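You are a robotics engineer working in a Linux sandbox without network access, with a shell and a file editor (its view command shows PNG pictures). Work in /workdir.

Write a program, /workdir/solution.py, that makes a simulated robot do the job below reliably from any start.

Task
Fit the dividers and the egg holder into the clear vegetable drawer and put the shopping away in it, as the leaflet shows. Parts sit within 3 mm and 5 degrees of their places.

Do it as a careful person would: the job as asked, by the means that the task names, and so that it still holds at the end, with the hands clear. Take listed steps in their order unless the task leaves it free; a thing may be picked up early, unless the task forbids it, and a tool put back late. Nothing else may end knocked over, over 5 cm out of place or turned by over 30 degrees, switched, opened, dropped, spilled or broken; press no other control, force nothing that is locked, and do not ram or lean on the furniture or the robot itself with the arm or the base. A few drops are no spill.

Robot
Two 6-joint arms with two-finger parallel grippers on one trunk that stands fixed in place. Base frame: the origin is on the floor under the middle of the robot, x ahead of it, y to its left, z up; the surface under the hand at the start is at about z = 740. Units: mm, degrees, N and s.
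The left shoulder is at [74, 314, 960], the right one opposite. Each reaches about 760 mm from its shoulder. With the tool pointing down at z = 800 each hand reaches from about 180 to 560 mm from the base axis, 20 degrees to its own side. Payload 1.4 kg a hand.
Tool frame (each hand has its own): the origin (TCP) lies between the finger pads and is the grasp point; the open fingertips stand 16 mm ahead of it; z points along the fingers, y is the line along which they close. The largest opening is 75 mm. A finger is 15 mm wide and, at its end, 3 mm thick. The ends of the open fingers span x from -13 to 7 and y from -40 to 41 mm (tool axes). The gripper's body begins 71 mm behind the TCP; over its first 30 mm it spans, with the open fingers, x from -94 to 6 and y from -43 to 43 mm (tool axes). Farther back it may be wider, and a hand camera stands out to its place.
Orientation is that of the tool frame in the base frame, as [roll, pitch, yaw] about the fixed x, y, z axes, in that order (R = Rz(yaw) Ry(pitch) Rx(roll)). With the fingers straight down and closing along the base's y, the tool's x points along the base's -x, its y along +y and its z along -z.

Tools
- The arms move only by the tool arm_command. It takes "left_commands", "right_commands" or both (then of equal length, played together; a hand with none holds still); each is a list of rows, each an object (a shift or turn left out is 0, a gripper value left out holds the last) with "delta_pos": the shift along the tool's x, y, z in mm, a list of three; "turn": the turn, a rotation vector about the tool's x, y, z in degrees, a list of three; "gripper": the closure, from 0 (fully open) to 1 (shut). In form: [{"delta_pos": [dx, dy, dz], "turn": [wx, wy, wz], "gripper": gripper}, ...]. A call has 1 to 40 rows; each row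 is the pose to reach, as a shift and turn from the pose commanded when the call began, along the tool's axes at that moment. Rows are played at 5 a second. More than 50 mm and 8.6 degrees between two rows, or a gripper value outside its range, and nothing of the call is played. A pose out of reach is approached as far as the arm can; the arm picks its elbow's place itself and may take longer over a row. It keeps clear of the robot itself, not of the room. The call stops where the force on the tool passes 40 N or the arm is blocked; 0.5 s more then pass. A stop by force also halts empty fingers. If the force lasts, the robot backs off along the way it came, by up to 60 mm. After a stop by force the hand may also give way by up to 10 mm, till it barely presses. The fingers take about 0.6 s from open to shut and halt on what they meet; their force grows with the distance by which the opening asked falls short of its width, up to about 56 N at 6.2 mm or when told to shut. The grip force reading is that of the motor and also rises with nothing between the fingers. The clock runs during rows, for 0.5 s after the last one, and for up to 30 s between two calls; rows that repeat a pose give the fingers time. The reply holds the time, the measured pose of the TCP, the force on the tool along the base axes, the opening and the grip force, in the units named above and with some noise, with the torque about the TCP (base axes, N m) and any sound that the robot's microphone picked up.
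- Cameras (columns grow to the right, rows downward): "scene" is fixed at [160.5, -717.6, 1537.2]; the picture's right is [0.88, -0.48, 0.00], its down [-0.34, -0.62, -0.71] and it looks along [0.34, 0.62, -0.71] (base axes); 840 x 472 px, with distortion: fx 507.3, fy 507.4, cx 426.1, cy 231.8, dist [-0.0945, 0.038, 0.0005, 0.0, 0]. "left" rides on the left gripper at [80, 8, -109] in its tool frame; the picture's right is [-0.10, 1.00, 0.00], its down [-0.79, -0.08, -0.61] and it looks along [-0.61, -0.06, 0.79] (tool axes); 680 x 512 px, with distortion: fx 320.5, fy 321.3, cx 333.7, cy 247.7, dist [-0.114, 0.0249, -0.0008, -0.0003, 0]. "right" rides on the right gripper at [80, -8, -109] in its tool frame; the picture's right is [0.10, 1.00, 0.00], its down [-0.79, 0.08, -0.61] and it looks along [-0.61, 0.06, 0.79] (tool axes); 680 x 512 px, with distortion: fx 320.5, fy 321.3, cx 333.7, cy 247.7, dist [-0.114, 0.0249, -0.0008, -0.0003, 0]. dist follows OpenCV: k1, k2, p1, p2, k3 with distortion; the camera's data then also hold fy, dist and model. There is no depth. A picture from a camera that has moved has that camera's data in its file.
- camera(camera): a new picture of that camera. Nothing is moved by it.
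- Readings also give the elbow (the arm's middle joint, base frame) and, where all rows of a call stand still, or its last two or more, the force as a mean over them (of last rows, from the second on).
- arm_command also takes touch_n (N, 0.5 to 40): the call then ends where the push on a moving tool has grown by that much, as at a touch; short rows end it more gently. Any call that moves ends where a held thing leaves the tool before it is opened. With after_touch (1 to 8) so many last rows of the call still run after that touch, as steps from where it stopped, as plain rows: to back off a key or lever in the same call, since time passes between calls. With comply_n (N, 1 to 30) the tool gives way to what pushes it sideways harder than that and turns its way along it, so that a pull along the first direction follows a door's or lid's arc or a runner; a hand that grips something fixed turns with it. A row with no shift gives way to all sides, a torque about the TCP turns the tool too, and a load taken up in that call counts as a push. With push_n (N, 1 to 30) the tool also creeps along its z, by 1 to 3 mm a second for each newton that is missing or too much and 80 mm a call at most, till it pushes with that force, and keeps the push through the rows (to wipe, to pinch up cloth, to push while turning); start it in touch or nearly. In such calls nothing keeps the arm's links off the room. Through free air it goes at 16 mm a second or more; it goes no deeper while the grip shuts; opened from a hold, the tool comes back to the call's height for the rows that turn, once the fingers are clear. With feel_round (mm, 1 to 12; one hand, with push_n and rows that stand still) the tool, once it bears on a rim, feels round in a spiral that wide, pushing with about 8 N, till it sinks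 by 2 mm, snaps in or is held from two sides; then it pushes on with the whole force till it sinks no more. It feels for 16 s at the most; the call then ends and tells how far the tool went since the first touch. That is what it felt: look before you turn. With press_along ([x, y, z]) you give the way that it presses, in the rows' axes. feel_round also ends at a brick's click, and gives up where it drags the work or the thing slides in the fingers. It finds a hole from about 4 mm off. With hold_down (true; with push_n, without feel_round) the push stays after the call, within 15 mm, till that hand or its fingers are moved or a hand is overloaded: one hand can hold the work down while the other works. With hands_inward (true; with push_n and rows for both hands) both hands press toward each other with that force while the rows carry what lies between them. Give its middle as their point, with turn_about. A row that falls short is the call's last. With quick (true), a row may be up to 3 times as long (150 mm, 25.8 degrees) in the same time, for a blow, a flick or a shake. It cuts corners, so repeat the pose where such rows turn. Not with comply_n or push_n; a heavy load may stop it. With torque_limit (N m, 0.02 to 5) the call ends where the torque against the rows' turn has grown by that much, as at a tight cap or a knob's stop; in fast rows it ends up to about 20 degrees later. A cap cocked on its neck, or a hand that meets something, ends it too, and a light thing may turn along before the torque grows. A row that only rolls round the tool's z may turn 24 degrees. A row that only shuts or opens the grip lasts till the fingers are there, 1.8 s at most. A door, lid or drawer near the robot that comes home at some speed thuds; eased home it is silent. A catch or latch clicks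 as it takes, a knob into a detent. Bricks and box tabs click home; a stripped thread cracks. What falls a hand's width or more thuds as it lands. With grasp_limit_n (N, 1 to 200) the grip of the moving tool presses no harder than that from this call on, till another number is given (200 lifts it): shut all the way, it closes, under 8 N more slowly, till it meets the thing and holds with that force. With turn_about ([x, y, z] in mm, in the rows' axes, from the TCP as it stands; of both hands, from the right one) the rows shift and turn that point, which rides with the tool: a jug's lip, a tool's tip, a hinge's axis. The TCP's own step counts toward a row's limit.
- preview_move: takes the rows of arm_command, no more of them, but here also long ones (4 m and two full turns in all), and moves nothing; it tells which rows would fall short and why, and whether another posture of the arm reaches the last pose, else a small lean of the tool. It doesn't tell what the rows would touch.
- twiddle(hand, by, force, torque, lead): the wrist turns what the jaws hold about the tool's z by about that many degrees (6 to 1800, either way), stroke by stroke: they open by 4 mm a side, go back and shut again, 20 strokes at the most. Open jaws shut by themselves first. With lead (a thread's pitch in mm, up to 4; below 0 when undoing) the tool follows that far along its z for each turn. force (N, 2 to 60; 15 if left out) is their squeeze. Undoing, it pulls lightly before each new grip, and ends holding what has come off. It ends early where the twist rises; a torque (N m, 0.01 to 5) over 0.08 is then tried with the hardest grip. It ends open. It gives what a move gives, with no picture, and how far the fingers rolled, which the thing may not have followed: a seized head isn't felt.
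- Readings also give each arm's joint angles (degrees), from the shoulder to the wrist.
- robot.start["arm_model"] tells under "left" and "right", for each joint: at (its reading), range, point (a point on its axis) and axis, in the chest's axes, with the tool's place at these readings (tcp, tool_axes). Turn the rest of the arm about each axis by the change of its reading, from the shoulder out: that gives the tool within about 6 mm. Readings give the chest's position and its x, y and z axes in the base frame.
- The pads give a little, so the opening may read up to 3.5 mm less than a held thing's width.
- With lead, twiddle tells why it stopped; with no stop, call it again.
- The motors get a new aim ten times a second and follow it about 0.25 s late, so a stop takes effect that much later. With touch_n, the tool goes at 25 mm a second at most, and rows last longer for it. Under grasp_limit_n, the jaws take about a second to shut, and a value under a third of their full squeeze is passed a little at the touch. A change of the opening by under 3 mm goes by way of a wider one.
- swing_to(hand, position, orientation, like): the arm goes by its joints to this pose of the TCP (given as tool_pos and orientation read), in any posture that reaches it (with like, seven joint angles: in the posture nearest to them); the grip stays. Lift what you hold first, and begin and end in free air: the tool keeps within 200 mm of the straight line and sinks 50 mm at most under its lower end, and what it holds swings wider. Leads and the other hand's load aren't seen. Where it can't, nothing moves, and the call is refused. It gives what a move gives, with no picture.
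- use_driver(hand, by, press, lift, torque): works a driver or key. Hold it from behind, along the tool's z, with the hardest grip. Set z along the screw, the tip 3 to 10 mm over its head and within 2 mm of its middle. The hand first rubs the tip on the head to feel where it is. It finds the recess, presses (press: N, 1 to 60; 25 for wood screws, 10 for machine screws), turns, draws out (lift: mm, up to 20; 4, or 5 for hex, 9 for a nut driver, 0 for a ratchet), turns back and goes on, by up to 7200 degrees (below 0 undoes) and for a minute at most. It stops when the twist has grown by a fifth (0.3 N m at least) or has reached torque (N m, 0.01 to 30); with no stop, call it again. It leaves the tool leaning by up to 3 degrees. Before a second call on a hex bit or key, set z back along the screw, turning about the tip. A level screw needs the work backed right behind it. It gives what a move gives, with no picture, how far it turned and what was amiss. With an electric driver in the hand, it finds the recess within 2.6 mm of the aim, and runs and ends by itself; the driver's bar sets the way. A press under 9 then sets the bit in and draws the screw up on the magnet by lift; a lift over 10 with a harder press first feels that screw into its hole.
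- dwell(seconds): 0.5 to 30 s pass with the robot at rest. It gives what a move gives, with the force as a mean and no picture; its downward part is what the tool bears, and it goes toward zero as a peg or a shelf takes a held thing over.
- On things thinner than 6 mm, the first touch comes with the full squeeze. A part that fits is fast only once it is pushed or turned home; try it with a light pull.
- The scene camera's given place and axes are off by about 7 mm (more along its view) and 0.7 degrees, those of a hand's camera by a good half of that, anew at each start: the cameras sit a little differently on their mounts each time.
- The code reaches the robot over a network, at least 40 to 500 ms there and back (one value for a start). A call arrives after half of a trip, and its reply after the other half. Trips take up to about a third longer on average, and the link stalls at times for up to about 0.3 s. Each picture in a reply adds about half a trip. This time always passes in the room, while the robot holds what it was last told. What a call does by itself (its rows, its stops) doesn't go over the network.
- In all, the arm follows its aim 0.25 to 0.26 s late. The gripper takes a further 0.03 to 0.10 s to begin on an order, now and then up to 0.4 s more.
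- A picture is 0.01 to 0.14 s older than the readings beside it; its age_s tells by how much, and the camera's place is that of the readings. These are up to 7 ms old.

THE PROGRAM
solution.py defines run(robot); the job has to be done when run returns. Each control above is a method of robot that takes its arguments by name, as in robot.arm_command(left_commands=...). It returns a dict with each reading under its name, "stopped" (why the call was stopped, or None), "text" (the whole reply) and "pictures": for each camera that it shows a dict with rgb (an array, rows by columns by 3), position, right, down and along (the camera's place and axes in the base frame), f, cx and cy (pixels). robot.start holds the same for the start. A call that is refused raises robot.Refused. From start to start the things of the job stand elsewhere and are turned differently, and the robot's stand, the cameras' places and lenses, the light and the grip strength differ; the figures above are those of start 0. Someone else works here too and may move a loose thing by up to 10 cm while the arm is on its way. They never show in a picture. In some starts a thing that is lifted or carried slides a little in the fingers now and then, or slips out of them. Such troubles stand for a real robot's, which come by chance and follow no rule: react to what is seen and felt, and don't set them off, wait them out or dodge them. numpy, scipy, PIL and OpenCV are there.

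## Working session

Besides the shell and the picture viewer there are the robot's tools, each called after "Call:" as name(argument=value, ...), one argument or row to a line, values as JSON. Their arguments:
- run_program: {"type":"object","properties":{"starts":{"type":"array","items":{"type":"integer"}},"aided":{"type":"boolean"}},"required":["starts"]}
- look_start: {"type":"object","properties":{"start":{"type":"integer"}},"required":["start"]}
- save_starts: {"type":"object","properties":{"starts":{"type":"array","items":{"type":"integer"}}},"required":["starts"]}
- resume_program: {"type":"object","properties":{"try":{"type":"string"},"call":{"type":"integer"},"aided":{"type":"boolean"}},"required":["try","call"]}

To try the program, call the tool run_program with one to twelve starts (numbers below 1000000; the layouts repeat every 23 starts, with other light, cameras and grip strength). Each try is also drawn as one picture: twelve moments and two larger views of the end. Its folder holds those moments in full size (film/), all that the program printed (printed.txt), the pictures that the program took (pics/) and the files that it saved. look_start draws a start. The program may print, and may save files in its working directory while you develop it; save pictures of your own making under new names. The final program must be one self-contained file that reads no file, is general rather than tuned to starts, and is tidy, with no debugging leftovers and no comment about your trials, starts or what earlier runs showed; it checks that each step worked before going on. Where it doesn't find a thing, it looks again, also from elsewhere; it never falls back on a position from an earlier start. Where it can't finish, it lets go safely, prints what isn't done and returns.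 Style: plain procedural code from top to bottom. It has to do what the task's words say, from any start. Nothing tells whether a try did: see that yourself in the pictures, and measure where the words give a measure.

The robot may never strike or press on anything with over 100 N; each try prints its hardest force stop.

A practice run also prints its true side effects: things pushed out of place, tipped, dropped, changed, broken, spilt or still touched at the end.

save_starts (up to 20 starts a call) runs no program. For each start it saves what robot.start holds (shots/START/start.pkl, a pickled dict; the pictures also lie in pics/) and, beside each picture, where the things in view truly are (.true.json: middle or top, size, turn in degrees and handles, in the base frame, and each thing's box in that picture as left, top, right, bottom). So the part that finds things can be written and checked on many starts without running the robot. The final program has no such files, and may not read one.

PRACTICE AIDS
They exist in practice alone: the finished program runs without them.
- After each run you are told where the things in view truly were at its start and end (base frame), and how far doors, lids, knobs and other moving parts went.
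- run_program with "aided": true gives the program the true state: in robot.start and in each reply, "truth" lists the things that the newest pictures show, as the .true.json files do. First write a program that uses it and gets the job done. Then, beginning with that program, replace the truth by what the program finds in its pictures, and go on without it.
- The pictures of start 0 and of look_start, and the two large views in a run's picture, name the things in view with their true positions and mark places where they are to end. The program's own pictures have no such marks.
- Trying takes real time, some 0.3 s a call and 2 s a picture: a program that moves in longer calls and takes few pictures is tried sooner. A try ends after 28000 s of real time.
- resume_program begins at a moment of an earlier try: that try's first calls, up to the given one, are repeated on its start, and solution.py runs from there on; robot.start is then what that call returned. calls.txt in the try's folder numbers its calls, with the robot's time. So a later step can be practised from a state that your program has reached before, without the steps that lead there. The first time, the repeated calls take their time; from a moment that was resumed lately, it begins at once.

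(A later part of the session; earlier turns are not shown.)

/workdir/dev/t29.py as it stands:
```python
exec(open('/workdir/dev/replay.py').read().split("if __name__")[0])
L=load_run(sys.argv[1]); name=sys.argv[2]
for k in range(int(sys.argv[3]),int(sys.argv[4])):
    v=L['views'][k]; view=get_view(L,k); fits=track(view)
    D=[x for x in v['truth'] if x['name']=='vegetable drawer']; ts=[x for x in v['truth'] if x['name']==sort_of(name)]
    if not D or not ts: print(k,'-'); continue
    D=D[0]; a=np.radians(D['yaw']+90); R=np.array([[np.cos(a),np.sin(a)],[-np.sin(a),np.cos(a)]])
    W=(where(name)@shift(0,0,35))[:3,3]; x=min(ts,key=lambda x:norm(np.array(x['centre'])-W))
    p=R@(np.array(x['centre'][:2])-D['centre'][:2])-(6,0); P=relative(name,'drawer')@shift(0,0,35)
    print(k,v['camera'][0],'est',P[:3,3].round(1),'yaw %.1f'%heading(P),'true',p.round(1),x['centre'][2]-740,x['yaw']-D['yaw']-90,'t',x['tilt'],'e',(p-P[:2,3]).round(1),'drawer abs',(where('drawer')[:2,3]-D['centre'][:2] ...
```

```bash
cd /workdir; cat dev/src/50_plan.py
```

```text
# ---------------------------------------------------------------- planning

def grip_style(spots, depths, leans, force, mass, zone=None):
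    """spots: where the fingers may close on it (x, z), how wide it is there, and the cost of that.
    depths: how far ahead of the tool's origin they may touch it. leans: of the closing line.
    zone: how far from its middle, and between which heights, it may be pinched if it is hard to reach."""
    return dict(spots=np.array(spots, float), depths=depths, leans=leans, force=force, mass=mass, zone=zone)


GRIPS = {
    'long divider': grip_style([(x, 60, 4, (x / 40) ** 2) for x in span(-120, 120, 10)], [0, 4], [0], 200, 0.1),
    'short divider': grip_style([(x, 59, 4, (x / 12) ** 2) for x in span(-24, 24, 8)], [0, 5, 10], [0], 200, 0.02),
    'cross divider': grip_style([(x, 58, 4, (x / 20) ** 2) for x in span(-45, 45, 15)], [0, 5], [0], 200, 0.04),
    'egg holder': grip_style([(x, 42, 3.4, (x / 8) ** 2) for x in (0, -7, 7)] + [(x, 45, 3.4, 6) for x in (-16, -13, 13, 16)],
                             [0, 4, 8, 12], [0], 200, 0.03, (14, 38, 46)),
    'egg': grip_style([(0, 25, 43, 0), (-3, 30, 43, 4), (-7, 35, 43, 14)], [2, 6, 9], span(-18, 18, 6), 6, 0.06, (0, 22, 31)),
    'mandarin': grip_style([(0, 21, 52, 0), (0, 26, 52, 0.5), (0, 29, 52, 3)], [2, 8], span(-14, 14, 7), 6, 0.08, (0, 17, 19)),
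    'rice cake': grip_style([(x, 21, 50, (x / 12) ** 2) for x in (0, -12, 12)], [2, 6, 10], [0], 6, 0.22, (48, 15, 24)),
    'radish': grip_style([(x, 25, 52, ((x - 3) / 12) ** 2) for x in (3, -9, 15)], [2, 6, 10], [0, -12, 12], 20, 0.3, (60, 22, 28)),
    'bottle': grip_style([(0, 42, 38.4, 0), (0, 47, 38.4, 1)], [2, 6, 10], [0], 15, 0.08, (0, 25, 47)),
}
HAND_OVER_OPENING = 22.0


def turns_of(name):
    """The turns about its z that leave a thing looking the same, as a column of poses."""
    return spin(Z, np.arange(0, 360, THINGS[name]['kind']['period'] or 10.0))[:, None]


def is_toppled(name):
    return sort_of(name) in TOPPLES and slant(where(name)) > 35


def grasps_of(name):
    """Ways to hold a thing: tool poses in its frame, by turn and style, with each style's width and cost."""
    grip, period = GRIPS[sort_of(name)], THINGS[name]['kind']['period']
    tilts = span(-120, 140, 5) if is_toppled(name) else span(-45, 70, 5)
    spot, depth, lean, tilt, turn = grid(range(len(grip['spots'])), grip['depths'], grip['leans'], tilts, [0, 180] if period == 360 else [0])
    x, z, width, cost = grip['spots'][spot.astype(int)].T
    styles = shift(x, 0, z) @ spin(Z, turn) @ spin(X, lean) @ spin(-Y, tilt) @ DOWN @ shift(2, 0, -depth)
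    cost = cost + (depth / 7) ** 2 + (lean / 14) ** 2 + ((tilt - 10) / 40) ** 2
    aloft = shift(0, 0, 2 * TABLE_Z)
    solids = THINGS[name]['kind']['solids']
    itself = aloft @ shift(*solids[:, :3].T), solids
    for across in np.unique(width):
        shut, ajar = (clearance(aloft @ styles[width == across], hand_balls(across + gap), itself) for gap in (2, 14))
        cost[width == across] += np.where(shut > 0.5, tight(ajar), np.inf)
    able = np.isfinite(cost)
    return turns_of(name) @ styles[able], width[able], cost[able]


def obstacles(*leave_out):
    return room_solids([name for name in shaped_things() if name not in leave_out and THINGS[name]['parent'] not in ARMS])


def clearance(poses, balls, solids, enough=12.0):
    """For each pose of a set of balls: how far they stay from the table and the solids."""
    if len(poses) > 1 and len(poses) * balls.shape[-2] > 60000:
        halves = zip(np.array_split(poses, 2), np.array_split(balls, 2) if balls.ndim == 3 else [balls] * 2)
        return np.concatenate([clearance(*half, solids, enough) for half in halves])
    points = carry(poses, balls[..., :3])
    radii = np.broadcast_to(balls[..., 3], points.shape[:2])
    least = np.minimum((points[..., 2] - radii).min(1) - TABLE_Z, enough)
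    owner, points, radii = np.indices(radii.shape)[0].ravel(), points.reshape(-1, 3), radii.ravel()
    order = np.argsort(points[:, 2] - radii)
    owner, points, radii = owner[order], points[order], radii[order]
    lowest, middle, half = points[:, 2] - radii, (points.max(0) + points.min(0)) / 2, np.ptp(points, axis=0) / 2
    for pose, row in zip(*solids):
        extent = abs(pose[:3, :3]) @ row[3:6] + enough
        if (abs(pose[:3, 3] - middle) < half + extent + radii.max()).all():
            near = np.flatnonzero(abs(points[:np.searchsorted(lowest, pose[2, 3] + extent[2]), 0] - pose[0, 3])
                                  < extent[0] + radii.max())
            near = near[abs(points[near, 1] - pose[1, 3]) < extent[1] + radii[near]]
            np.minimum.at(least, owner[near], solid_distance(row, (points[near] - pose[:3, 3]) @ pose[:3, :3]) - radii[near])
    return least


def thing_balls(name, spacing=6):
    edges = THINGS[name]['kind']['edges']
    cells = np.unique(edges[:, :3] // spacing, axis=0, return_index=True)[1]
    return np.c_[edges[cells, :3], np.zeros(len(cells))]


def tight(room):
    """The cost of having only so many millimetres, or degrees of a joint, to spare."""
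    return np.where(room > 0.3, 14 * np.exp(-np.maximum(room, 0) / 1.6), np.inf)


def cramped(room):
    """The same, but it keeps on growing where there is no room."""
    return 14 * np.exp(-np.maximum(room, 0) / 1.6) - 9 * np.minimum(room, 0)


def near_edge(points):
    """Which points lie outside that part of the table on which things were seen to stand."""
    return FILTER['table'].find_simplex(points[..., :2]) < 0


def finger_way(tool):
    """The way up that slides the open fingers along what is between them."""
    closing = tool[..., :3, 1]
    return unit(Z - closing[..., 2:] * closing)


def level_above(name, pose):
    """The height at which a thing's underside is clear of all that is near this pose."""
    poses, rows = obstacles(name, 'leaflet')
    near = solid_distance(rows, carry(inverse(poses), pose[None, :3, 3])[:, 0]) < THINGS[name]['kind']['size'] + 70
    return max((poses[near, 2, 3] + rows[near, 5]).max(initial=0) + 8, pose[2, 3] + 45)


def hand_cost(hand, tools, openings, solids, lift, limit):
    """What it costs to have the hand at each pose and to lift it from there; infinite from the limit on."""
    cost = np.full(len(tools), np.inf)
    able = np.flatnonzero(joint_room(backward(hand, tools)) > -8)
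    room = [joint_room(joints_for(hand, moved(tools[able], up * Z))) for up in (0, lift[able, None])]
    cost[able] = tight(np.minimum(*room) / 1.5)
    for opening in np.unique(openings):
        balls = hand_balls(opening)
        for some in (balls[::7], balls):
            able = np.flatnonzero((cost < limit) & (openings == opening))
            if len(able):
                extra = tight(clearance(tools[able], some, solids))
                cost[able] += extra if some is balls else np.where(cost[able] + extra < limit[able], 0, np.inf)
    return np.where(cost < limit, cost, np.inf)


def plan_release(name, hand, held, widths, costs, goals, limit):
    """The cheapest goal, turn and style in which to let go of a thing, as their numbers, with the cost."""
    releases = where(goals['parent']) @ goals['releases']
    able = np.argsort(costs)[:min((costs < limit).sum(), 2000000 // len(held) // max(len(releases), 1))]
    before = goals['costs'][:, None, None] + np.zeros((len(held), 1)) + costs[able]
    order, around, best = np.argsort(before, None), obstacles(name), None
    level = level_above(name, where(goals['parent']) @ goals['rests'][0])
    for start in range(0, len(order), 4000):
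        some = order[start:start + 4000]
        some = some[before.flat[some] < limit]
        if len(some) == 0:
            break
        goal, turn, style = np.unravel_index(some, before.shape)
        style = able[style]
        total = before.flat[some] + hand_cost(hand, releases[goal] @ held[turn, style], widths[style] + 4, around,
                                              level - releases[goal, 2, 3], limit - before.flat[some])
        k = np.argmin(total)
        if total[k] < limit:
            limit, best = total[k], (goal[k], turn[k], style[k])
    return best, limit


def plan_move(name, goals, limit):
    """The cheapest way for either hand to take a thing to one of the goals, or None."""
    held, widths, costs = grasps_of(name)
    pose, plan = where(name), None
    tools = (pose @ held).reshape(-1, 4, 4)
    lift = np.full(len(tools), level_above(name, pose) - pose[2, 3])
    for hand in sorted(ARMS, key=lambda hand: norm(SHOULDER[hand] - pose[:3, 3])):
        picks = hand_cost(hand, tools, np.tile(widths + 8, len(held)), obstacles(name), lift,
                          np.tile(limit - costs, len(held))).reshape(held.shape[:2])
        best, limit = plan_release(name, hand, held, widths, picks.min(0) + costs, goals, limit)
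        if best:
            style = best[2]
            plan = dict(hand=hand, grasp=held[np.argmin(picks[:, style]), style], width=widths[style], cost=limit)
            DEBUG(plan.update(best=best, held=held[best[1:]], parts=(costs[style], picks[:, style].min(), goals['costs'][best[0]])))
    return plan


def least_cost(name, goals):
    """What putting a thing at one of the goals would cost if it could be taken in any way."""
    limit, grasps = 40, grasps_of(name)
    for hand in ARMS:
        limit = plan_release(name, hand, *grasps, goals, limit)[1]
    return limit


def slim_hand(hand, opening):
    """The hand's balls with just its own camera's cube, for when every millimetre counts."""
    cube = carry(THINGS[hand + ' camera']['base'], np.stack(grid([-9, 0, 9], [-9, 0, 9], [-21, -12, -3]), -1))
    return np.vstack([hand_balls(opening)[:-12], np.c_[cube, np.ones(len(cube))]])


def plan_pinch(name, hand):
    """Searches, by ever finer random tries, for a way to pinch a thing that is hard to reach."""
    grip, pose, solids = GRIPS[sort_of(name)], where(name), obstacles()
    (aside, lowest, highest), width, leans = grip['zone'], grip['spots'][0, 2], 2.1 * max(grip['leans'])
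    lengthy = bool(THINGS[name]['kind']['period'])
    opening = min(width + 10 + 15 * lengthy, FULL_OPEN)
    low, high = np.array([[-180, -leans, -10, -aside, lowest, -8, 0], [180, leans, 70, aside, highest, 9, 27]])
    if is_toppled(name):
        low[2], high[2] = -120, 140
    tries = RANDOM.uniform(low, high, (6000, 7))
    for scatter in 0.07 * 0.7 ** np.arange(10):
        turn, lean, tilt, x, z, near, depth = tries.T
        grasps = shift(x, 0, z) @ spin(Z, turn) @ spin(X, lean) @ spin(-Y, tilt) @ DOWN @ shift(-near, 0, -depth)
        beyond = np.array([near - FINGER_NEAR, depth - FINGER[-1, 0]])
        off_pad = norm(np.maximum(beyond, 0).T) + np.minimum(beyond.max(0), 0)
        askew = lengthy * abs((turn + 90) % 180 - 90)
        unsafe = 9 * np.exp(off_pad / 4.5) + (askew / 15) ** 2 + (x / 22) ** 2
        cost = unsafe + (lean / 16) ** 2 + cramped(joint_room(joints_for(hand, pose @ grasps)) / 1.2)
        some = np.argsort(cost)[:500]
        tools = pose @ grasps[some]
        room = np.min([clearance(moved(tools, up * finger_way(tools)), slim_hand(hand, opening), solids) for up in (0, 15, 30)], 0)
        cost = cost[some] + cramped(room) + 20 * (room < 0.5)
        best = some[np.argsort(cost)[:30]]
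        plan = dict(hand=hand, grasp=grasps[best[0]], width=width, opening=opening, cost=cost.min(), askew=askew[best[0]])
        DEBUG(plan.update(values=tries[best[0]], off_pad=off_pad[best[0]], parts=[unsafe[best[0]]]))
        drawn = tries[RANDOM.choice(best, 700)] + RANDOM.normal(size=(700, 7)) * (high - low) * scatter * (0.4, 1, 1, 1, 2, 2, 2)
        tries = np.vstack([tries[best], np.c_[drawn[:, 0], drawn.clip(low, high)[:, 1:]]])
    return plan


def plan_edge_grip(name, hand):
    """The cheapest way to take a fallen divider by its upper and lower edges; the fingertips may touch what it lies on."""
    pose = where(name)
    turn, aside, tilt, depth = grid([0, 180], [12, 6, 18], span(-50, 50, 5), span(7, 14, 1))
    face = middle_of(name) @ spin(X, -90.0 * np.sign(pose[2, 1]))
    grasps = face @ spin(Z, turn) @ shift(aside) @ spin(-Y, tilt) @ DOWN @ shift(2, 0, -depth)
    none = np.zeros(len(grasps))
    cost = hand_cost(hand, moved(pose @ grasps, 3 * Z), none + FULL_OPEN, obstacles(name), none + 60, none + 40)
    cost += 1.5 * (depth - 7) + (tilt / 15) ** 2 + abs(aside - 12) / 6
    DEBUG('   edge grip', hand, cost.min(), depth[np.argmin(cost)], tilt[np.argmin(cost)], aside[np.argmin(cost)])
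    return dict(hand=hand, grasp=grasps[np.argmin(cost)], width=70, opening=FULL_OPEN, force=15, cost=cost.min())


def as_solids(balls):
    return shift(*balls[:, :3].T), np.c_[0 * balls[:, :3], balls[:, 3:].repeat(5, 1)]


def plan_hand_over(giver, goals):
    """Where in the air the other hand can take a divider by its top for one of the goals: the divider's
    pose and that hand's grasp, or None."""
    taker, name = OTHER[giver], ARMS[giver]['holds']
    (held, widths, costs), given, aloft = grasps_of(name), relative(giver, name), shift(0, 0, 2 * TABLE_Z)
    balls = hand_balls(FULL_OPEN)
    in_the_way = as_solids(np.c_[carry(aloft @ given, balls[:, :3]), balls[:, 3]])
    picks = tight(clearance(aloft @ held.reshape(-1, 4, 4), hand_balls(HAND_OVER_OPENING), in_the_way, 20) / 2 - 2).reshape(held.shape[:2])
    best = plan_release(name, taker, held, widths, picks.min(0) + costs, goals, 50)[0]
    if best is None:
        return None
    turn = RANDOM.integers(len(held), size=20000)
    grasps, poses = held[turn, best[2]], shift(*RANDOM.uniform((280, -150, 900), (480, 150, 1050), (len(turn), 3)).T)
    poses = poses @ spin(Z, RANDOM.uniform(0, 360, len(turn))) @ spin(Y, RANDOM.uniform(-40, 40, len(turn))) @ spin(X, RANDOM.uniform(-90, 90, len(turn)))
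    givers, takers = (np.array([joints_for(hand, poses @ away @ grasp) for away in (np.eye(4), shift(*way))])
                      for hand, grasp, way in ((giver, given, -70 * given[:3, 2]), (taker, grasps, 70 * Z)))
    cost = picks[turn, best[2]] + tight(joint_room(givers).min(0) / 5) + tight(joint_room(takers).min(0) / 5) + poses[:, 2, 3] / 100
    for k in np.argsort(cost)[:min(np.isfinite(cost).sum(), 100)]:
        pairs = (giver, givers[:, k], arm_balls(taker, takers[0, k])), (taker, takers[:, k], arm_balls(giver, givers[0, k]))
        if min(free_room(*pair).min() for pair in pairs) > 20:
            DEBUG('   hand over at', poses[k, :3, 3], 'top', poses[k, :3, 2], 'grasp', grasps[k, :3, 3], 'given', given[:3, 3], 'pick %.1f' % picks[turn[k], best[2]], givers[0, k].round(), takers[0, k].round())
            return poses[k], grasps[k]
    return None


def plan_slide(name, hand):
    """Where the hand should slide the thing that it pinches, to have it nearer and turned lengthwise."""
    tool, held, period = where(hand), relative(name, hand), THINGS[name]['kind']['period']
    inward = np.degrees(np.arctan2(*(SHOULDER[hand] - tool[:3, 3])[1::-1]))
    aside, length, turn = grid(span(-75, 75, 15), span(20, 160, 20), span(-45, 45, 15) if period else [0])
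    offsets, cost = length[:, None] * spin(Z, inward + aside)[:, :3, 0], abs(turn) / 30
    for share in span(0.125, 1, 0.125):
        tools = moved(spin(Z, share * turn) @ moved(tool, -tool[:3, 3]), tool[:3, 3] + share * offsets + 4 * Z)
        room = np.minimum(clearance(tools, slim_hand(hand, ARMS[hand]['opening'] + 8), obstacles(name)),
                          clearance(moved(tools @ held, 6 * Z), thing_balls(name), obstacles(name)))
        cost = cost + cramped(room - 2) + cramped(joint_room(joints_for(hand, tools)) + 4)
    ends = tools @ held
    radial = (ends[:, :3, 3] - SHOULDER[hand]) * (1, 1, 0)
    crosswise = bool(period) * abs((unit(radial) * ends[:, :3, 1]).sum(1))
    return tools[np.argmin(cost + norm(radial) / 10 + 8 * crosswise + 20 * near_edge(ends[:, :3, 3]))]


def raised(hand, tool, offset):
    """The tool's pose shifted; where the arm is too short for that, it is also tipped a little outward."""
    outward = unit((tool[:3, 3] - SHOULDER[hand]) * (1, 1, 0))
    tools = moved(spin(np.cross(outward, Z), span(0, 16, 1)) @ moved(tool, -tool[:3, 3]), tool[:3, 3] + offset)
    return tools[np.argmax(joint_room(joints_for(hand, tools)) > 0.8)]


def best_opening(name, tool, width, least):
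    """The opening that leaves the fingers as much room outside as inside."""
    gaps = span(least, min(FULL_OPEN - width, 24), 1.5)
    room = np.array([clearance(tool[None], hand_balls(width + gap)[:-len(BODY_BALLS)], obstacles(name))[0] for gap in gaps])
    return width + gaps[np.argmax(np.minimum(room + 1, gaps / 2) + gaps / 100)]


def robot_balls(hand, q=None):
    """A whole arm and its hand as balls in the base frame, for one posture or a stack."""
    q = ARMS[hand]['joints'] if q is None else q
    balls = hand_balls(ARMS[hand]['opening'])
    balls = np.vstack([balls[:-len(BODY_BALLS):8] + (0, 0, 0, 4), BODY_BALLS[:-12:2] + (0, 0, 0, 3), BODY_BALLS[-12:]])
    held = ARMS[hand]['holds']
    if held:
        carried = thing_balls(held)[::2]
        balls = np.vstack([balls, np.c_[carry(inverse(where(hand)) @ where(held), carried[:, :3]), carried[:, 3] + 2]])
    points = carry(true_tool(hand, q), balls[:, :3])
    return np.concatenate([np.concatenate([points, np.broadcast_to(balls[:, 3:], points.shape[:-1] + (1,))], -1),
                           arm_balls(hand, q)], -2)


def free_room(hand, q, others):
    """For a stack of postures: the room to the table, the things and other balls (the other arm)."""
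    balls = robot_balls(hand, q)
    room = clearance(np.tile(np.eye(4), (len(q), 1, 1)), balls, obstacles(), 40)
    for other in others[::2]:
        room = np.minimum(room, (norm(balls[..., :3] - other[:3]) - balls[..., 3]).min(1) - other[3] - 15)
    return room


def between(hand, start, end, step):
    """Joint angles after start up to end, with the tool moving at most step mm and step / 5 degrees."""
    tools = forward(hand, np.linspace(start, end, 11))
    six = to_six(inverse(tools[:-1]) @ tools[1:])
    longest = 10 * max(norm(six[:, :3]).max(), 5 * norm(six[:, 3:]).max())
    return np.linspace(start, end, int(longest / step) + 2)[1:]


def ways_up(hand, q):
    """The posture itself and postures above it, some drawn toward the shoulder."""
    tool = true_tool(hand, q)
    inward = unit((SHOULDER[hand] - tool[:3, 3]) * (1, 1, 0))
    up, back = grid([40, 90, 150, 220], [0, 40, 100, 180])
    raised = joints_for(hand, moved(tool, up[:, None] * Z + back[:, None] * inward))
    return np.vstack([q, raised[joint_room(raised) > 2]])


def route(hand, end):
    """Joint angles to pass on a short free way to a posture; None where there is none."""
    start, others = ARMS[hand]['joints'], robot_balls(OTHER[hand])
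    ends = true_tool(hand, np.array([start, end]))[:, :3, 3]
    at_ends = free_room(hand, np.array([start, end]), others)
    checked = {}

    def shortfall(a, b):
        if (key := (a.tobytes(), b.tobytes())) not in checked:
            q = between(hand, a, b, 15)
            wanted = (np.minimum(at_ends, 10) - 2 + 0.25 * norm(true_tool(hand, q)[:, None, :3, 3] - ends)).min(1)
            checked[key] = (np.minimum(wanted, 25) - free_room(hand, q, others)).max()
        return checked[key]

    paths = [np.array([start, a, b, end]) for a in ways_up(hand, start) for b in ways_up(hand, end)]
    paths.sort(key=lambda path: norm(np.diff(path, axis=0) * (1, 1, 1, 0.5, 0.3, 0.2)).sum())
    for slack in (0, 6):
        for path in paths:
            if all(shortfall(path[k], path[k + 1]) <= slack for k in (0, 2, 1)):
                return path[1:]
    return None


def viewpoint(hand, point, distance, others, turn=0.0, face=None):
    """A posture from which the hand's camera sees a point from about that far, or None.
    turn: how far to the side of the line from the shoulder it should look.
    face: the normal of a plate that it should not see edge on."""
    radial = np.degrees(np.arctan2(*(point - SHOULDER[hand])[1::-1]))
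    far, steep, aside = grid(distance * np.array([0.85, 1, 1.2, 1.45, 1.8]), span(6, 62, 8), span(-75, 75, 15))
    camera = (inverse(where(hand)) @ where(hand + ' camera'))[:3, 3]
    eyes = point - far[:, None] * pointing(radial + aside, steep)[:, :3, 2]
    q = joints_for(hand, moved(pointing(radial + aside, steep - 17) @ shift(*-camera), eyes))
    cost = 8 * abs(np.log(far / distance)) + ((steep - 28) / 20) ** 2 + ((aside - turn) / 40) ** 2 + tight(joint_room(q) / 3 - 1)
    if face is not None:
        cost += 20 * np.maximum(0.55 - abs(unit(eyes - point) @ face), 0)
    best = np.argsort(cost)[:250]
    best = best[np.isfinite(cost[best])]
    if len(best) == 0:
        return None
    sight = unit(eyes[best] - point)
    blocked = clearance(np.eye(4)[None].repeat(len(best), 0), np.concatenate(
        [point + sight[:, None] * span(45, 150, 3)[:, None], np.zeros((len(best), 36, 1))], -1), obstacles()) < 0
    cost = cost[best] + 3 * blocked + tight(free_room(hand, q[best], others) / 3 - 6)
    return q[best[np.argmin(cost)]] if np.isfinite(cost.min()) else None
```

```bash
cd /workdir; cat dev/src/55_places.py dev/src/60_motion.py; cat dev/build.py dev/x_base.py dev/x_drop.py
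```

```text
# ---------------------------------------------------------------- where the leaflet puts things
# In the drawer's frame. The long divider runs across it; two cross dividers part the front into
# three compartments and the short one parts the back into two.

FLOOR, INNER_X, INNER_Y = 3.0, 117.0, 187.0
FRONT, BACK = (LONG_SLOT - 2 - INNER_X) / 2, (LONG_SLOT + 2 + INNER_X) / 2
OUTER_BAY = (CROSS_SLOT + 2 + INNER_Y) / 2
EGG_SEAT = 11.0
# Each compartment's middle, half its size, the turn of what lies in it, and their spots from the middle.
BAYS = {
    'mandarin': ((FRONT, 0), (78, 60), 0, list(zip(*grid([38, -38], [29, -29])))),
    'rice cake': ((FRONT, -OUTER_BAY), (78, 61), 0, [(0, -29), (0, 29)]),
    'radish': ((BACK, (INNER_Y + SHORT_SLOT + 2) / 2), (36, 118), -90, [(0, 0)]),
    'bottle': ((BACK, (SHORT_SLOT - 2 - INNER_Y) / 2), (36, 67), 0, [(0, -31), (0, 31)]),
}
# How each may be let go of where the fingers have no room: shifts along x and y, heights and rolls.
LEEWAY = {
    'mandarin': (span(-16, 16, 4), [0, -3, 3], [0, 5, 10], [0]),
    'rice cake': ([0], span(-12, 12, 3), span(0, 40, 5), span(-24, 24, 8)),
    'radish': ([0, -3, 3], [0, -10, 10], span(0, 55, 5), span(-36, 36, 12)),
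    'bottle': ([0, -5, 5], [0, -4, 4], [0], [0]),
}


def seats_of(name):
    """The poses in which things of this sort are to end, and the thing whose frame they are in."""
    sort = sort_of(name)
    if sort == 'long divider':
        return 'drawer', (shift(LONG_SLOT, 0, FLOOR) @ spin(Z, 90.0))[None]
    if sort in ('short divider', 'cross divider'):
        side, slots = (1, [SHORT_SLOT]) if sort == 'short divider' else (-1, [CROSS_SLOT, -CROSS_SLOT])
        seats = []
        for slot in slots:
            at_wall = np.array([side * INNER_X, slot])
            at_long = carry(relative('long divider', 'drawer'), np.array([[slot, -2 * side, 0]]))[0, :2]
            turn = np.degrees(np.arctan2(*(side * (at_wall - at_long))[::-1]))
            seats.append(shift(*(at_wall + at_long) / 2, FLOOR) @ spin(Z, turn))
        return 'drawer', np.array(seats)
    if sort == 'egg holder':
        return 'drawer', shift(FRONT, OUTER_BAY, FLOOR)[None]
    if sort == 'egg':
        return 'egg holder', shift(*np.array(HOLDER_HOLES).T, EGG_SEAT)
    middle, _, turn, spots = BAYS[sort]
    return 'drawer', shift(*(middle + np.array(spots)).T, FLOOR) @ spin(Z, turn)


def seat_under(name):
    """The number of the seat that a thing takes up, however badly it sits there; None if it is in none."""
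    parent, seats = seats_of(name)
    off = ((seats @ middle_of(name))[:, :3, 3] - (relative(name, parent) @ middle_of(name))[:3, 3]) * (1, 1, 0.5)
    return np.argmin(norm(off)) if norm(off).min() < 25 else None


def in_place(name, slack=0.0):
    """Whether a thing is known to sit where the leaflet shows it; slack is what a part may be off beyond the usual."""
    if name not in shaped_things() or THINGS[name]['parent'] in ARMS:
        return False
    sort, period = sort_of(name), THINGS[name]['kind']['period']
    parent, seats = seats_of(name)
    pose = relative(name, parent)
    off = inverse(seats[np.argmin(norm(seats[:, :3, 3] - pose[:3, 3]))]) @ pose
    turned = abs((heading(off) + period / 2) % period - period / 2) if period else 0
    if sort == 'egg':
        return norm(off[:3, 3] + 20 * off[:3, 2] - 20 * Z) < 7 and slant(off) < 22
    if sort in BAYS:
        middle, half = BAYS[sort][:2]
        body = (pose @ middle_of(name))[:3, 3]
        low = body[2] < FLOOR + middle_of(name)[2, 3] + 9
        return (abs(body[:2] - middle) < half).all() and low and turned < 20 and (sort != 'bottle' or slant(off) < 12)
    top = carry(off, THINGS[name]['kind']['solids'][0, 3] * np.array([X, -X]))[:, 2].max()
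    aside = 2.0 if sort == 'egg holder' else 2.8
    return norm(off[:2, 3]) < aside + slack and top < 3 + slack / 2 and max(turned, slant(off)) < 4 + slack / 2


def goals_of(name):
    """Where a thing may be let go of, where it then comes to rest, and what each choice costs."""
    sort = sort_of(name)
    parent, seats = seats_of(name)
    free = np.ones(len(seats), bool)
    for other in shaped_things():
        if other != name and sort_of(other) == sort and (in_place(other) or seat_under(other) is not None):
            free[np.argmin(np.where(free, norm(seats[:, :3, 3] - relative(other, parent)[:3, 3]), np.inf))] = False
    if sort == 'egg' and (free & (seats[:, 0, 3] == 0)).any():
        free &= seats[:, 0, 3] == 0
    seats = seats[free][:1] if sort == 'rice cake' else seats[free]
    if sort == 'egg':
        seat, up = grid(range(len(seats)), [4, 7])
        rests = seats[seat.astype(int)]
        return dict(parent=parent, rests=rests, releases=moved(rests, up[:, None] * Z), costs=(up - 4) / 1.5)
    if sort not in LEEWAY:
        return dict(parent=parent, rests=seats, releases=seats, costs=np.zeros(len(seats)))
    seat, x, y, up, roll = grid(range(len(seats)), *LEEWAY[sort])
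    rests, balls, axis = shift(x, y, 0) @ seats[seat.astype(int)], thing_balls(name), THINGS[name]['kind']['solids'][0, 2]
    releases = rests @ shift(0, 0, axis) @ spin(X, roll) @ shift(0, 0, -axis)
    lowest = carry(releases, balls[:, :3])[..., 2].min(1)
    releases = moved(releases, (lowest[np.argmin(abs(roll))] - lowest + up + 1.2)[:, None] * Z)
    room = [clearance(where(parent) @ moved(poses, 8 * Z), balls, obstacles(name)) for poses in (releases, rests)]
    costs = tight(np.minimum(room[0] + 1, room[1] + 4)) + (x * x + y * y) / 50 + up / 5 + (roll / 18) ** 2
    return dict(parent=parent, rests=rests, releases=releases, costs=costs)


def one_goal(pose):
    return dict(parent=None, rests=pose[None], releases=pose[None], costs=np.zeros(1))


def carton_holes():
    return shift(*np.array(CARTON_HOLES).T, EGG_SEAT)


def stopovers(name):
    """Goals on the table, or in the carton, from which the thing can be taken anew with a better grip.
    What has toppled and can't be stood up at once is laid down, best with its top toward the robot.
    A divider goes back to the rack."""
    if name in RACK_PLACES:
        return one_goal(where('rack') @ shift(*RACK_PLACES[name], RACK_FLOOR))
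    parent, seats = seats_of(name)
    target, (poses, rows) = (where(parent) @ seats)[:, :3, 3].mean(0), obstacles(name)
    rests = on_table(*grid(span(240, 720, 20), span(-660, 560, 20), span(-90, 90, 45) if THINGS[name]['kind']['period'] else [0]))
    balls = thing_balls(name, 22)
    rests = rests[~near_edge(carry(rests, balls[:, :3])).any(1)]
    costs = tight(clearance(moved(rests, 100 * Z), balls, (moved(poses, 100 * Z), rows), 45) / 4 - 4)
    if sort_of(name) == 'egg' and 'carton' in shaped_things():
        holes = where('carton') @ carton_holes()
        rests = np.vstack([rests, holes])
        costs = np.r_[costs + 4, tight(clearance(holes, thing_balls(name), obstacles(name, 'carton'), 40) / 4 + 2)]
    if not is_toppled(name):
        costs[norm(rests[:, :3, 3] - where(name)[:3, 3]) < 30] = np.inf
    costs = np.array([costs + ((norm((rests[:, :3, 3] - shoulder)[:, :2]) - 400) / 90) ** 2
                      + (max(norm((target - shoulder)[:2]) - 480, 0) / 60) ** 2 for shoulder in SHOULDER.values()])
    best = np.unique(np.argsort(costs)[:, :25])
    rests, costs = rests[best], costs[:, best].min(0) - costs.min()
    if is_toppled(name):
        flat = np.flatnonzero(rests[:, 2, 3] == TABLE_Z)[::4]
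        yaws = np.arange(0, 360, 45.0)
        lying = rests[flat, None] @ toppled(name, 90.0, yaws)
        rests, costs = np.vstack([rests, *lying]), np.r_[costs, (costs[flat, None] + 12 + abs(yaws - 180) / 15).ravel()]
    return dict(parent=None, rests=rests, releases=moved(rests, 1.2 * Z), costs=costs)
# ---------------------------------------------------------------- moving

# Per joint: the turn over which friction builds up, its growth with the torque, how far the motor
# rests from its aim, and how far it gives way to each N m of a load.
FRICTION_RUN = np.array([0.2, 0.2, 0.95, 0.6, 0.18, 0.32])
FRICTION_PER_NM = np.array([0, 0.03, 0, 0, 0, 0])
USUAL_DROOP = np.array([0.02, -0.08, -0.06, 0.07, 0, 0.02])
SOFTNESS = np.array([0, 0.5, 0.9, 2.4, 2, 0])


class Setback(Exception):
    """A step did not work out."""


def note(reply):
    for hand, arm in ARMS.items():
        take_reading(hand, read_pose(reply, hand))
        arm['opening'] = reply[hand + '_grip_width']


def play(robot, hand, tools, gripper=None, **options):
    """Sends poses, as they are to be commanded, to one arm."""
    arm = ARMS[hand]
    rows = [dict(delta_pos=six[:3].tolist(), turn=six[3:].tolist()) for six in to_six(inverse(arm['aim']) @ tools)]
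    if gripper is not None:
        rows = [dict(row, gripper=gripper) for row in rows]
    reply = robot.arm_command(**{hand + '_commands': rows}, **options)
    arm['aim'] = arm['eased'] = tools[-1]
    DEBUG_PLAY(hand, tools, gripper, options, reply)
    if arm['holds'] and 'heard: crash' in reply['text']:
        THINGS[arm['holds']]['broken'] = True
    if reply['stopped']:
        arm['aim'] = arm['eased'] = read_pose(reply, hand)
        note(reply)
        resync(robot, hand)
        raise Setback('the %s arm stopped: %s' % (hand, reply['stopped']))
    note(reply)


def aim_for(hand, q, run):
    """The motors' aim for a posture: it leads by what the load and, after a run, friction hold back."""
    arm = ARMS[hand]
    own, loaded = (gravity_torque(hand, q, load) for load in (0.0, arm['load']))
    friction = FRICTION_LAG + FRICTION_PER_NM * (own - 9.2) + BACKLASH
    aim = q + USUAL_DROOP + arm['droop'] - SOFTNESS * (loaded - own) + friction * np.tanh(run / FRICTION_RUN)
    return np.clip(aim, JOINT_LOW + (0, 0, 16, 0, 0, 0), JOINT_HIGH)


def follow(robot, hand, path, step, **options):
    """Moves through joint angles, with rows about a step (mm) apart."""
    rows, last, run = [backward(hand, ARMS[hand]['aim'])], ARMS[hand]['joints'], np.zeros(6)
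    for q in path:
        run, last = np.where(run * (q - last) < 0, 0, run) + q - last, q
        rows.extend(between(hand, rows[-1], aim_for(hand, q, run), step))
    slowing = [rows[-1] + share * (rows[-2] - rows[-1]) for share in (0.4, 0.1, 0)]
    tools = forward(hand, np.array(rows[1:-1] + slowing))
    for start in range(0, len(tools), 24):
        play(robot, hand, tools[start:start + 24], **options)
    ARMS[hand]['eased'] = forward(hand, aim_for(hand, path[-1], np.zeros(6)))
    DEBUG_MOVE(hand, path, step)


def travel(robot, hand, q):
    """Goes to a posture through free air."""
    path = route(hand, q) if joint_room(q) > -2 else None
    if path is None:
        raise Setback('no free way for the %s arm' % hand)
    ARMS[hand]['droop'] *= 0.5
    follow(robot, hand, path, 28 if ARMS[hand]['holds'] else 40)


def miss(hand, tool):
    """How far the hand is from a pose, in mm; a degree counts as two."""
    return norm(to_six(inverse(tool) @ where(hand)) * (1, 1, 1, 2, 2, 2))


def glide(robot, hand, tool, step=12.0, **options):
    """Moves the hand straight to a pose."""
    start = where(hand)
    six = to_six(inverse(start) @ tool)
    shares = np.linspace(0, 1, int(max(norm(six[:3]), 5 * norm(six[3:])) / step) + 2)[1:]
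    path = joints_for(hand, start @ np.array([from_six(share * six) for share in shares]))
    if not np.isfinite(path[-1]).all():
        raise Setback('out of reach for the %s arm' % hand)
    follow(robot, hand, path[np.isfinite(path).all(1)], step + 10, **options)
    return path[-1]


def settle(robot, hand, tool, tolerance, step=12.0):
    """Glides to a pose in free air and corrects till the readings agree with it."""
    for _ in range(3):
        q = glide(robot, hand, tool, step)
        off = miss(hand, tool)
        ARMS[hand]['droop'] += 0.7 * off ** 2 / (off ** 2 + 9) * np.clip(q - ARMS[hand]['joints'], -1, 1)
        if off < tolerance:
            break


def set_fingers(robot, hand, opening, force=200):
    """Opens or shuts the fingers and waits till they stand still. Meanwhile the arm's aim does not
    lead it any more, or it would creep on."""
    for _ in range(4):
        before = ARMS[hand]['opening']
        play(robot, hand, np.array([ARMS[hand]['eased']] * 2), 1 - opening / FULL_OPEN, grasp_limit_n=force)
        if min(abs(ARMS[hand]['opening'] - before), abs(ARMS[hand]['opening'] - opening)) < 0.4:
            break


def resync(robot, hand):
    """After a stop the commanded pose is unknown; this sets it to where the arm stands."""
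    arm = ARMS[hand]
    angles = Rotation.from_matrix(arm['aim'][:3, :3]).as_euler('xyz', degrees=True)
    try:
        note(robot.swing_to(hand=hand, position=arm['aim'][:3, 3].tolist(), orientation=angles.tolist(),
                            like=np.insert(arm['joints'], 2, 0).tolist()))
    except robot.Refused:
        pass


def park(robot, hand):
    q = joints_for(hand, moved(pointing(70.0 * SIDE[hand], 15.0), (150, 560 * SIDE[hand], 1020)))
    if norm(q - ARMS[hand]['joints']) > 10:
        travel(robot, hand, q)


def take_view(robot, camera):
    reply = robot.camera(camera=camera)
    view = make_view(camera, reply['pictures'][camera])
    DEBUG_VIEW(view, reply)
    return view


def look(robot, camera):
    """Takes a new picture into the filter. Tells for each thing in sight whether the picture bears it out.
    A thing that should be in plain sight on the table and is not there is marked as lost."""
    view = take_view(robot, camera)
    fits = track(view)
    DEBUG_FITS(view, fits, [arm['holds'] for arm in ARMS.values()] + ['drawer'])
    fits = {name: fits[name] for name in shaped_things() if name in fits}
    for name, fit in fits.items() if any(fit['good'] for fit in fits.values()) else ():
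        if fit['support'] < 0.17 and fit['count'] > 60 and THINGS[name]['parent'] is None:
            THINGS[name]['lost'] = name != 'leaflet'
            DEBUG('  GONE', name)
    return {name: fit['good'] for name, fit in fits.items() if fit['good'] or fit['count'] > 15}
import glob,sys,re
parts=[open(f).read().rstrip('\n')+'\n' for f in sorted(glob.glob('/workdir/dev/src/*.py'))]
src='\n\n'.join(parts)
if 'final' in sys.argv:
    src=src.replace(",\n                DEBUG=(edges, outward, at, normal, scale, offset, close[best], rate))",")")
    src=''.join(l for l in src.splitlines(True) if 'DEBUG' not in l)
else:
    src+='\n\n'+open('/workdir/dev/debug.py').read()
    for f in sys.argv[1:]: src+='\n\n'+open(f).read()
open('/workdir/solution.py','w').write(src); compile(src,'solution.py','exec'); print(len(src.splitlines()),'lines')
def x_state(run,k):
    import glob
    L=_pickle.load(open(glob.glob('/workdir/runs/%s*/log.pkl'%run)[0],'rb')); s=L['views'][k]['state']
    THINGS.clear(); ARMS.clear()
    FILTER.update(table=Delaunay(s['table']) if s.get('table') is not None and s['table'].shape[1]==2 else None,mean=s['mean'].copy(),cov=s['cov'].astype(float))
    for h,a in s['arms'].items(): ARMS[h]=a
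    for n,t in s['things'].items(): THINGS[n]=dict(t,kind=KINDS['fingers'] if 'fingers' in n else KINDS.get(sort_of(n)))
_put_down=put_down; _dropped=set()
def put_down(robot,hand,goals):
    name=ARMS[hand]['holds']
    if name in _dropped or name not in RACK_PLACES: return _put_down(robot,hand,goals)
    _dropped.add(name); rng=np.random.default_rng(int(abs(where('drawer')[1,3])*1000)+len(_dropped))
    up=TABLE_Z+rng.uniform(60,95)-where(name)[2,3]; dx=rng.choice([rng.uniform(3,9),rng.uniform(3,45)])
    glide(robot,hand,moved(where(hand),(dx,0,up)))
    set_fingers(robot,hand,40); ARMS[hand].update(holds=None,load=0.0); hang_on(name,None); lose(name)
    DEBUG('DROPPED',name,where(name)[:3,3],dx)
    raise Setback('dropped')
STEPS=STEPS[:3]
def do_job(robot):
    survey(robot)
    for names in STEPS:
        work_on(robot,names,lambda name: not in_place(name),choose_move)
```

```bash
cd /workdir; grep -h "GONE" runs/02[0356]_start*/debug.txt | awk '{$1="";print}' | sed 's/[0-9.]*//g' | sort | uniq -c | sort -rn | head; python3 dev/t29.py 027_start118 "long divider" 16 26 2>&1 | cut -c1-170; python3 dev/t29.py 027_start126 "long divider" 16 26 2>&1 | cut -c1-170
```

```text
      1  egg holder
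      1  drawer
      1  carton
16 r est [-182.4  -62.4   39.7] yaw 92.5 true [-181.3  -63.7] 40.0 -87.0 t 0 e [ 1.1 -1.3] drawer abs [-6.2  1.2] inhand [ 0.2 -0.   4.7] dra=0.70/1.1/192 lon=0.88/0.7/58
17 r est [-182.3  -62.2   39.7] yaw 92.6 true [-181.3  -63.7] 40.0 -87.0 t 0 e [ 1.  -1.4] drawer abs [-6.2  1.2] inhand [ 0.3 -0.2  4.7] dra=0.62/2.0/170 lon=0.84/0.2/58
18 r est [-178.8  -60.5  110.2] yaw 92.5 true [-182.2  -64.8] 40.0 -87.0 t 0 e [-3.4 -4.3] drawer abs [-6.2  1.2] inhand [299.6 -82.2 815.1] dra=0.80/0.9/269
19 r est [-178.9  -60.6  110.1] yaw 92.5 true [-182.2  -64.8] 40.0 -87.0 t 0 e [-3.3 -4.2] drawer abs [-6.2  1.2] inhand [299.5 -82.3 815.1] dra=0.75/1.3/136
20 r est [-184.   -51.7   39.4] yaw 92.7 true [-182.2  -64.8] 40.0 -87.0 t 0 e [  1.8 -13.1] drawer abs [-6.1  1.3] inhand [293.9 -73.1 744.4] dra=0.70/1.8/189 lon=0.88/1
21 r est [-184.6  -55.3   38.3] yaw 92.7 true [-182.2  -64.8] 40.0 -87.0 t 0 e [ 2.4 -9.4] drawer abs [-6.1  1.4] inhand [292.6 -76.7 743.3] dra=0.61/1.8/179 lon=0.88/1.9
  strays {'cross divider 1': np.float64(0.08), 'short divider': np.float64(0.24)}
22 r est [-161.3  -55.   129.5] yaw 92.7 true [-164.4  -61.9] 35.0 -86.0 t 0 e [-3.1 -6.9] drawer abs [-6.1  1.4] inhand [315.9 -78.8 834.5] dra=0.80/1.6/273
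  strays {'cross divider 1': np.float64(0.46), 'short divider': np.float64(0.44)}
23 r est [-161.3  -55.1  129.5] yaw 92.7 true [-164.4  -61.9] 35.0 -86.0 t 0 e [-3.1 -6.8] drawer abs [-6.1  1.4] inhand [315.9 -78.8 834.5] dra=0.69/1.7/181
24 r est [-165.9  -48.1   35.9] yaw 93.1 true [-164.4  -61.9] 35.0 -86.0 t 0 e [  1.5 -13.8] drawer abs [-6.1  1.5] inhand [313.2 -71.  740.9] dra=0.73/0.9/165 lon=0.82/1
  strays {'cross divider 2': np.float64(0.25)}
25 r est [-165.6  -48.8   35.6] yaw 93.1 true [-164.4  -61.9] 35.0 -86.0 t 0 e [  1.2 -13.1] drawer abs [-6.1  1.5] inhand [313.4 -71.8 740.6] dra=0.66/1.8/138 lon=0.76/0
16 r est [-168.    18.9   39.7] yaw 88.3 true [-168.7   17.8] 40.0 -91.0 t 0 e [-0.7 -1. ] drawer abs [-8.2 -3.4] inhand [ 0.1 -0.1  4.6] dra=0.80/1.9/169 lon=0.88/0.9/60
17 r est [-168.1   19.    39.6] yaw 88.3 true [-168.7   17.8] 40.0 -91.0 t 0 e [-0.6 -1.2] drawer abs [-8.3 -3.4] inhand [0.3 0.  4.6] dra=0.70/2.6/179 lon=0.86/0.2/62
18 r est [-166.3   20.   126.5] yaw 88.4 true [-168.7   17.8] 40.0 -91.0 t 0 e [-2.4 -2.2] drawer abs [-8.3 -3.4] inhand [304.7 -47.8 831.5] dra=0.77/0.8/262
19 r est [-166.3   20.1  126.5] yaw 88.4 true [-168.7   17.8] 40.0 -91.0 t 0 e [-2.4 -2.2] drawer abs [-8.3 -3.4] inhand [304.7 -47.8 831.5] dra=0.73/0.7/179
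20 r est [-169.2    5.1   38.8] yaw 88.4 true [-168.7   17.8] 40.0 -91.0 t 0 e [ 0.5 12.8] drawer abs [-8.2 -3.3] inhand [301.1 -63.1 743.8] dra=0.80/1.2/161 lon=0.86/0.8
21 r est [-169.     4.9   39.3] yaw 88.3 true [-168.7   17.8] 40.0 -91.0 t 0 e [ 0.2 13. ] drawer abs [-8.2 -3.3] inhand [301.6 -63.2 744.3] dra=0.71/1.7/179 lon=0.86/1.1
  strays {'cross divider 1': np.float64(0.46)}
22 r est [-166.4    6.5  120.4] yaw 88.7 true [-190.7   20.2] 48.0 -91.0 t 38 e [-24.3  13.7] drawer abs [-8.2 -3.3] inhand [304.1 -61.6 825.5] dra=0.80/1.1/294
  strays {'cross divider 1': np.float64(0.35)}
23 r est [-166.5    6.5  120.5] yaw 88.7 true [-190.7   20.2] 48.0 -91.0 t 38 e [-24.2  13.7] drawer abs [-8.2 -3.3] inhand [304.1 -61.6 825.4] dra=0.71/1.1/170
24 r est [-188.    27.    42.7] yaw 88.2 true [-190.7   20.2] 48.0 -91.0 t 38 e [-2.7 -6.8] drawer abs [-8.3 -3.4] inhand [304.2 -41.9 755.3] dra=0.75/0.9/216 lon=0.85/0.
25 r est [-187.9   27.2   42.7] yaw 88.2 true [-190.7   20.2] 48.0 -91.0 t 38 e [-2.7 -7. ] drawer abs [-8.3 -3.4] inhand [304.3 -41.7 755.4] dra=0.76/1.7/221 lon=0.89/0.
```

```bash
cd /workdir; cat dev/debug.py; cat dev/replay.py; cat dev/sum.sh; sed -n 120,140p runs/026_start106/calls.txt | cut -c1-150
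```

```text
import pickle as _pickle, time as _time
np.set_printoptions(suppress=True, precision=2, linewidth=220)
_LOG = dict(moves=[], plays=[], views=[], notes=[])
def DEBUG(*a, **k):
    if a and a[0] is not None:
        if '__OFFLINE__' in globals(): print(*a, **k)
        else:
            with open('debug.txt', 'a') as f: print(*a, **k, file=f)
def _state():
    return dict(table=FILTER['table'].points[FILTER['table'].convex_hull.ravel()] if FILTER.get('table') else None, mean=FILTER['mean'].copy(), cov=FILTER['cov'].astype(np.float32), arms={h: {k: (v.copy() if hasattr(v, 'copy') else v) for k, v in a.items()} for h, a in ARMS.items()},
                things={n: {k: v for k, v in t.items() if k != 'kind'} for n, t in THINGS.items()})
def DEBUG_PLAY(hand, tools, gripper, options, reply):
    _LOG['plays'].append(dict(hand=hand, tools=tools, gripper=gripper, options=options, reply={k: v for k, v in reply.items() if k not in ('pictures', 'truth')}))
    extra = [l for l in reply['text'].split('\n') if any(w in l.lower() for w in ('sound', 'thud', 'click', 'crack', 'short', 'heard'))]
    if reply['stopped'] or extra: DEBUG('   call', len(_LOG['plays']), 't', reply['time_s'], reply['stopped'], extra)
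def DEBUG_MOVE(hand, path, step):
    a = ARMS[hand]
    _LOG['moves'].append(dict(hand=hand, path=np.array(path), step=step, q=a['joints'].copy(), aim=backward(hand, a['aim']), droop=a['droop'].copy(), load=a['load'], play=len(_LOG['plays'])))
def DEBUG_VIEW(view, reply):
    view['number'] = len(_LOG['views'])
    _LOG['views'].append(dict(camera=view['camera'], picture={k: v for k, v in reply['pictures'][view['camera'].split()[0]].items() if k != 'rgb'}, truth=reply.get('truth'), state=_state(), play=len(_LOG['plays'])))
def DEBUG_FITS(view, fits, only=None):
    DEBUG('  v%s %s:' % (view.get('number'), view['camera'][0]), ' '.join('%s%s=%.2f/%.1f/%d' % ('' if f['good'] else '!', n[:3] + n[-1], f['support'], f['surprise'], f['count']) for n, f in fits.items() if not f['good'] or only is None or n in only))
def DEBUG_PLAN(name, goals, plan):
    DEBUG('>>', name, 'to', goals and (goals['parent'] or 'stopover'), plan['hand'], 'cost %.1f' % plan['cost'], np.round(plan.get('parts', 0), 1), 'at', where(name)[:2, 3].round(), 'grasp', plan['grasp'][:3, 3], 'tilt %.0f' % (180 - slant(plan['grasp'])), 'call', len(_LOG['plays']), 'view', len(_LOG['views']), *(['PINCH', plan['values'], 'off pad %.1f' % plan['off_pad']] if 'values' in plan else []))
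def DEBUG_END():
    if 'drawer' in THINGS: DEBUG('END', {n: in_place(n) for n in THINGS if sort_of(n) in GRIPS and not in_place(n)}, {n: np.round(np.r_[relative(n, 'drawer')[:3, 3], heading(relative(n, 'drawer')), slant(where(n))], 1).tolist() for n in THINGS if sort_of(n) in GRIPS})
    _LOG['end'] = _state(); _LOG['poses'] = {n: where(n) for n in THINGS}
    _pickle.dump(_LOG, open('log.pkl', 'wb')); import resource; print('cpu %.0f s, %.0f MB, calls %d, views %d' % (_time.process_time(), resource.getrusage(0).ru_maxrss / 1024, len(_LOG['plays']), len(_LOG['views'])))

_run = run
def run(robot):
    try:
        _run(robot)
    except Exception:
        import traceback; print(traceback.format_exc()[-900:]); DEBUG(traceback.format_exc())
    DEBUG_END()
exec(open('/workdir/dev/lib.py').read())
import re
def load_run(run):
    d=glob.glob('/workdir/runs/%s*'%run)[0]; L=pickle.load(open(d+'/log.pkl','rb'))
    nums=sorted(int(os.path.basename(f).split('_')[0]) for f in glob.glob(d+'/pics/*.json'))
    L['dir']=d; L['nums']=nums[-len(L['views']):] if L['views'] else []
    return L
def set_state(s):
    THINGS.clear(); ARMS.clear()
    FILTER.update(table=Delaunay(s['table']) if s.get('table') is not None and s['table'].shape[1]==2 else None,mean=s['mean'].copy(),cov=s['cov'].astype(float))
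    for h,a in s['arms'].items(): ARMS[h]={k:(v.copy() if hasattr(v,'copy') else v) for k,v in a.items()}
    for n,t in s['things'].items(): THINGS[n]=dict(t,kind=KINDS['fingers'] if 'fingers' in n else KINDS.get(sort_of(n)))
def get_view(L,k,state=True):
    v=L['views'][k]; cam=v['camera'].split()[0]
    if state: set_state(v['state'])
    f=glob.glob(L['dir']+'/pics/%03d_%s.*g'%(L['nums'][k],cam))[0]
    pic=dict(v['picture'],rgb=cv2.imread(f)[:,:,::-1].copy())
    view=make_view(cam,pic); view['number']=k
    return view
if __name__=='__main__' and len(sys.argv)>2 and sys.argv[0].endswith('replay.py'):
    L=load_run(sys.argv[1]); ims=[]
    for k in map(int,sys.argv[2].split(',')):
        view=get_view(L,k); fits=track(view); DEBUG_FITS(view,fits)
        im=draw(view,fits,1.0,'nomask' not in sys.argv); cv2.putText(im,'v%d'%k,(5,20),0,.7,(255,255,255),2); ims.append(im)
    sheet(ims,int(sys.argv[3]) if len(sys.argv)>3 else 2)
#!/bin/bash
# usage: dev/sum.sh 020_start52  -> main events
grep -nE '^>>|SETBACK|AGAIN|GONE|found|   call|^END|not seen|Error|slid to' /workdir/runs/$1*/debug.txt | sed -E 's/ \[[^]]*\] at / at /; s/ grasp \[[^]]*\]//; s/the held thing left the tool/LEFT/' | cut -c1-${2:-170}
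120 200.6 s camera
121 201.9 s arm_command
122 203.2 s arm_command
123 208.8 s arm_command
124 211.0 s arm_command
125 214.1 s arm_command
126 215.6 s arm_command
127 216.6 s arm_command
128 216.7 s camera
129 218.6 s arm_command
130 218.7 s camera
131 220.4 s arm_command
132 222.2 s arm_command
133 223.2 s arm_command
134 224.2 s arm_command
135 226.8 s arm_command
136 227.7 s swing_to
137 233.1 s arm_command
138 234.7 s arm_command
139 239.6 s arm_command
140 240.6 s arm_command
```

```bash
cd /workdir; grep -n "GONE" runs/0*_start*/debug.txt | cut -c1-120; grep -l "not where it was" runs/02[0356]_start*/debug.txt | while read f; do echo $f; grep -h "SETBACK" $f | cut -c1-100 | head -5; done
```

```text
runs/023_start77/debug.txt:126:  GONE egg holder
runs/025_start102/debug.txt:199:  GONE drawer
runs/025_start104/debug.txt:187:  GONE carton
runs/020_start47/debug.txt
SETBACK the egg 2 is not where it was
SETBACK the egg 2 is not where it was
SETBACK the egg 2 is not where it was
SETBACK the egg 2 is not where it was
SETBACK the egg 2 is not where it was
runs/020_start48/debug.txt
SETBACK the egg 2 is not where it was
SETBACK the egg 2 is not where it was
SETBACK the egg 2 is not where it was
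SETBACK the egg 2 is not where it was
SETBACK the egg 2 is not where it was
runs/020_start56/debug.txt
SETBACK there is no room to put the egg 6 down
SETBACK there is no room to put the egg 6 down
SETBACK the egg 3 is not where it was
SETBACK the egg 3 is not where it was
SETBACK the egg 3 is not where it was
runs/020_start59/debug.txt
SETBACK the egg 6 is not where it was
SETBACK the right arm stopped: stopped in row 5 (right hand): the held thing left the tool; the comm
runs/023_start77/debug.txt
SETBACK the egg holder is not where it was
SETBACK the left arm stopped: stopped in row 6 (left hand): the held thing left the tool; the comman
SETBACK the egg 3 is not where it was
SETBACK the egg 3 is not where it was
SETBACK the egg 3 is not where it was
runs/023_start91/debug.txt
SETBACK the egg 5 is not where it was
runs/025_start104/debug.txt
SETBACK the egg 6 is not where it was
SETBACK the left arm stopped: stopped in row 8 (left hand): the held thing left the tool; the comman
```

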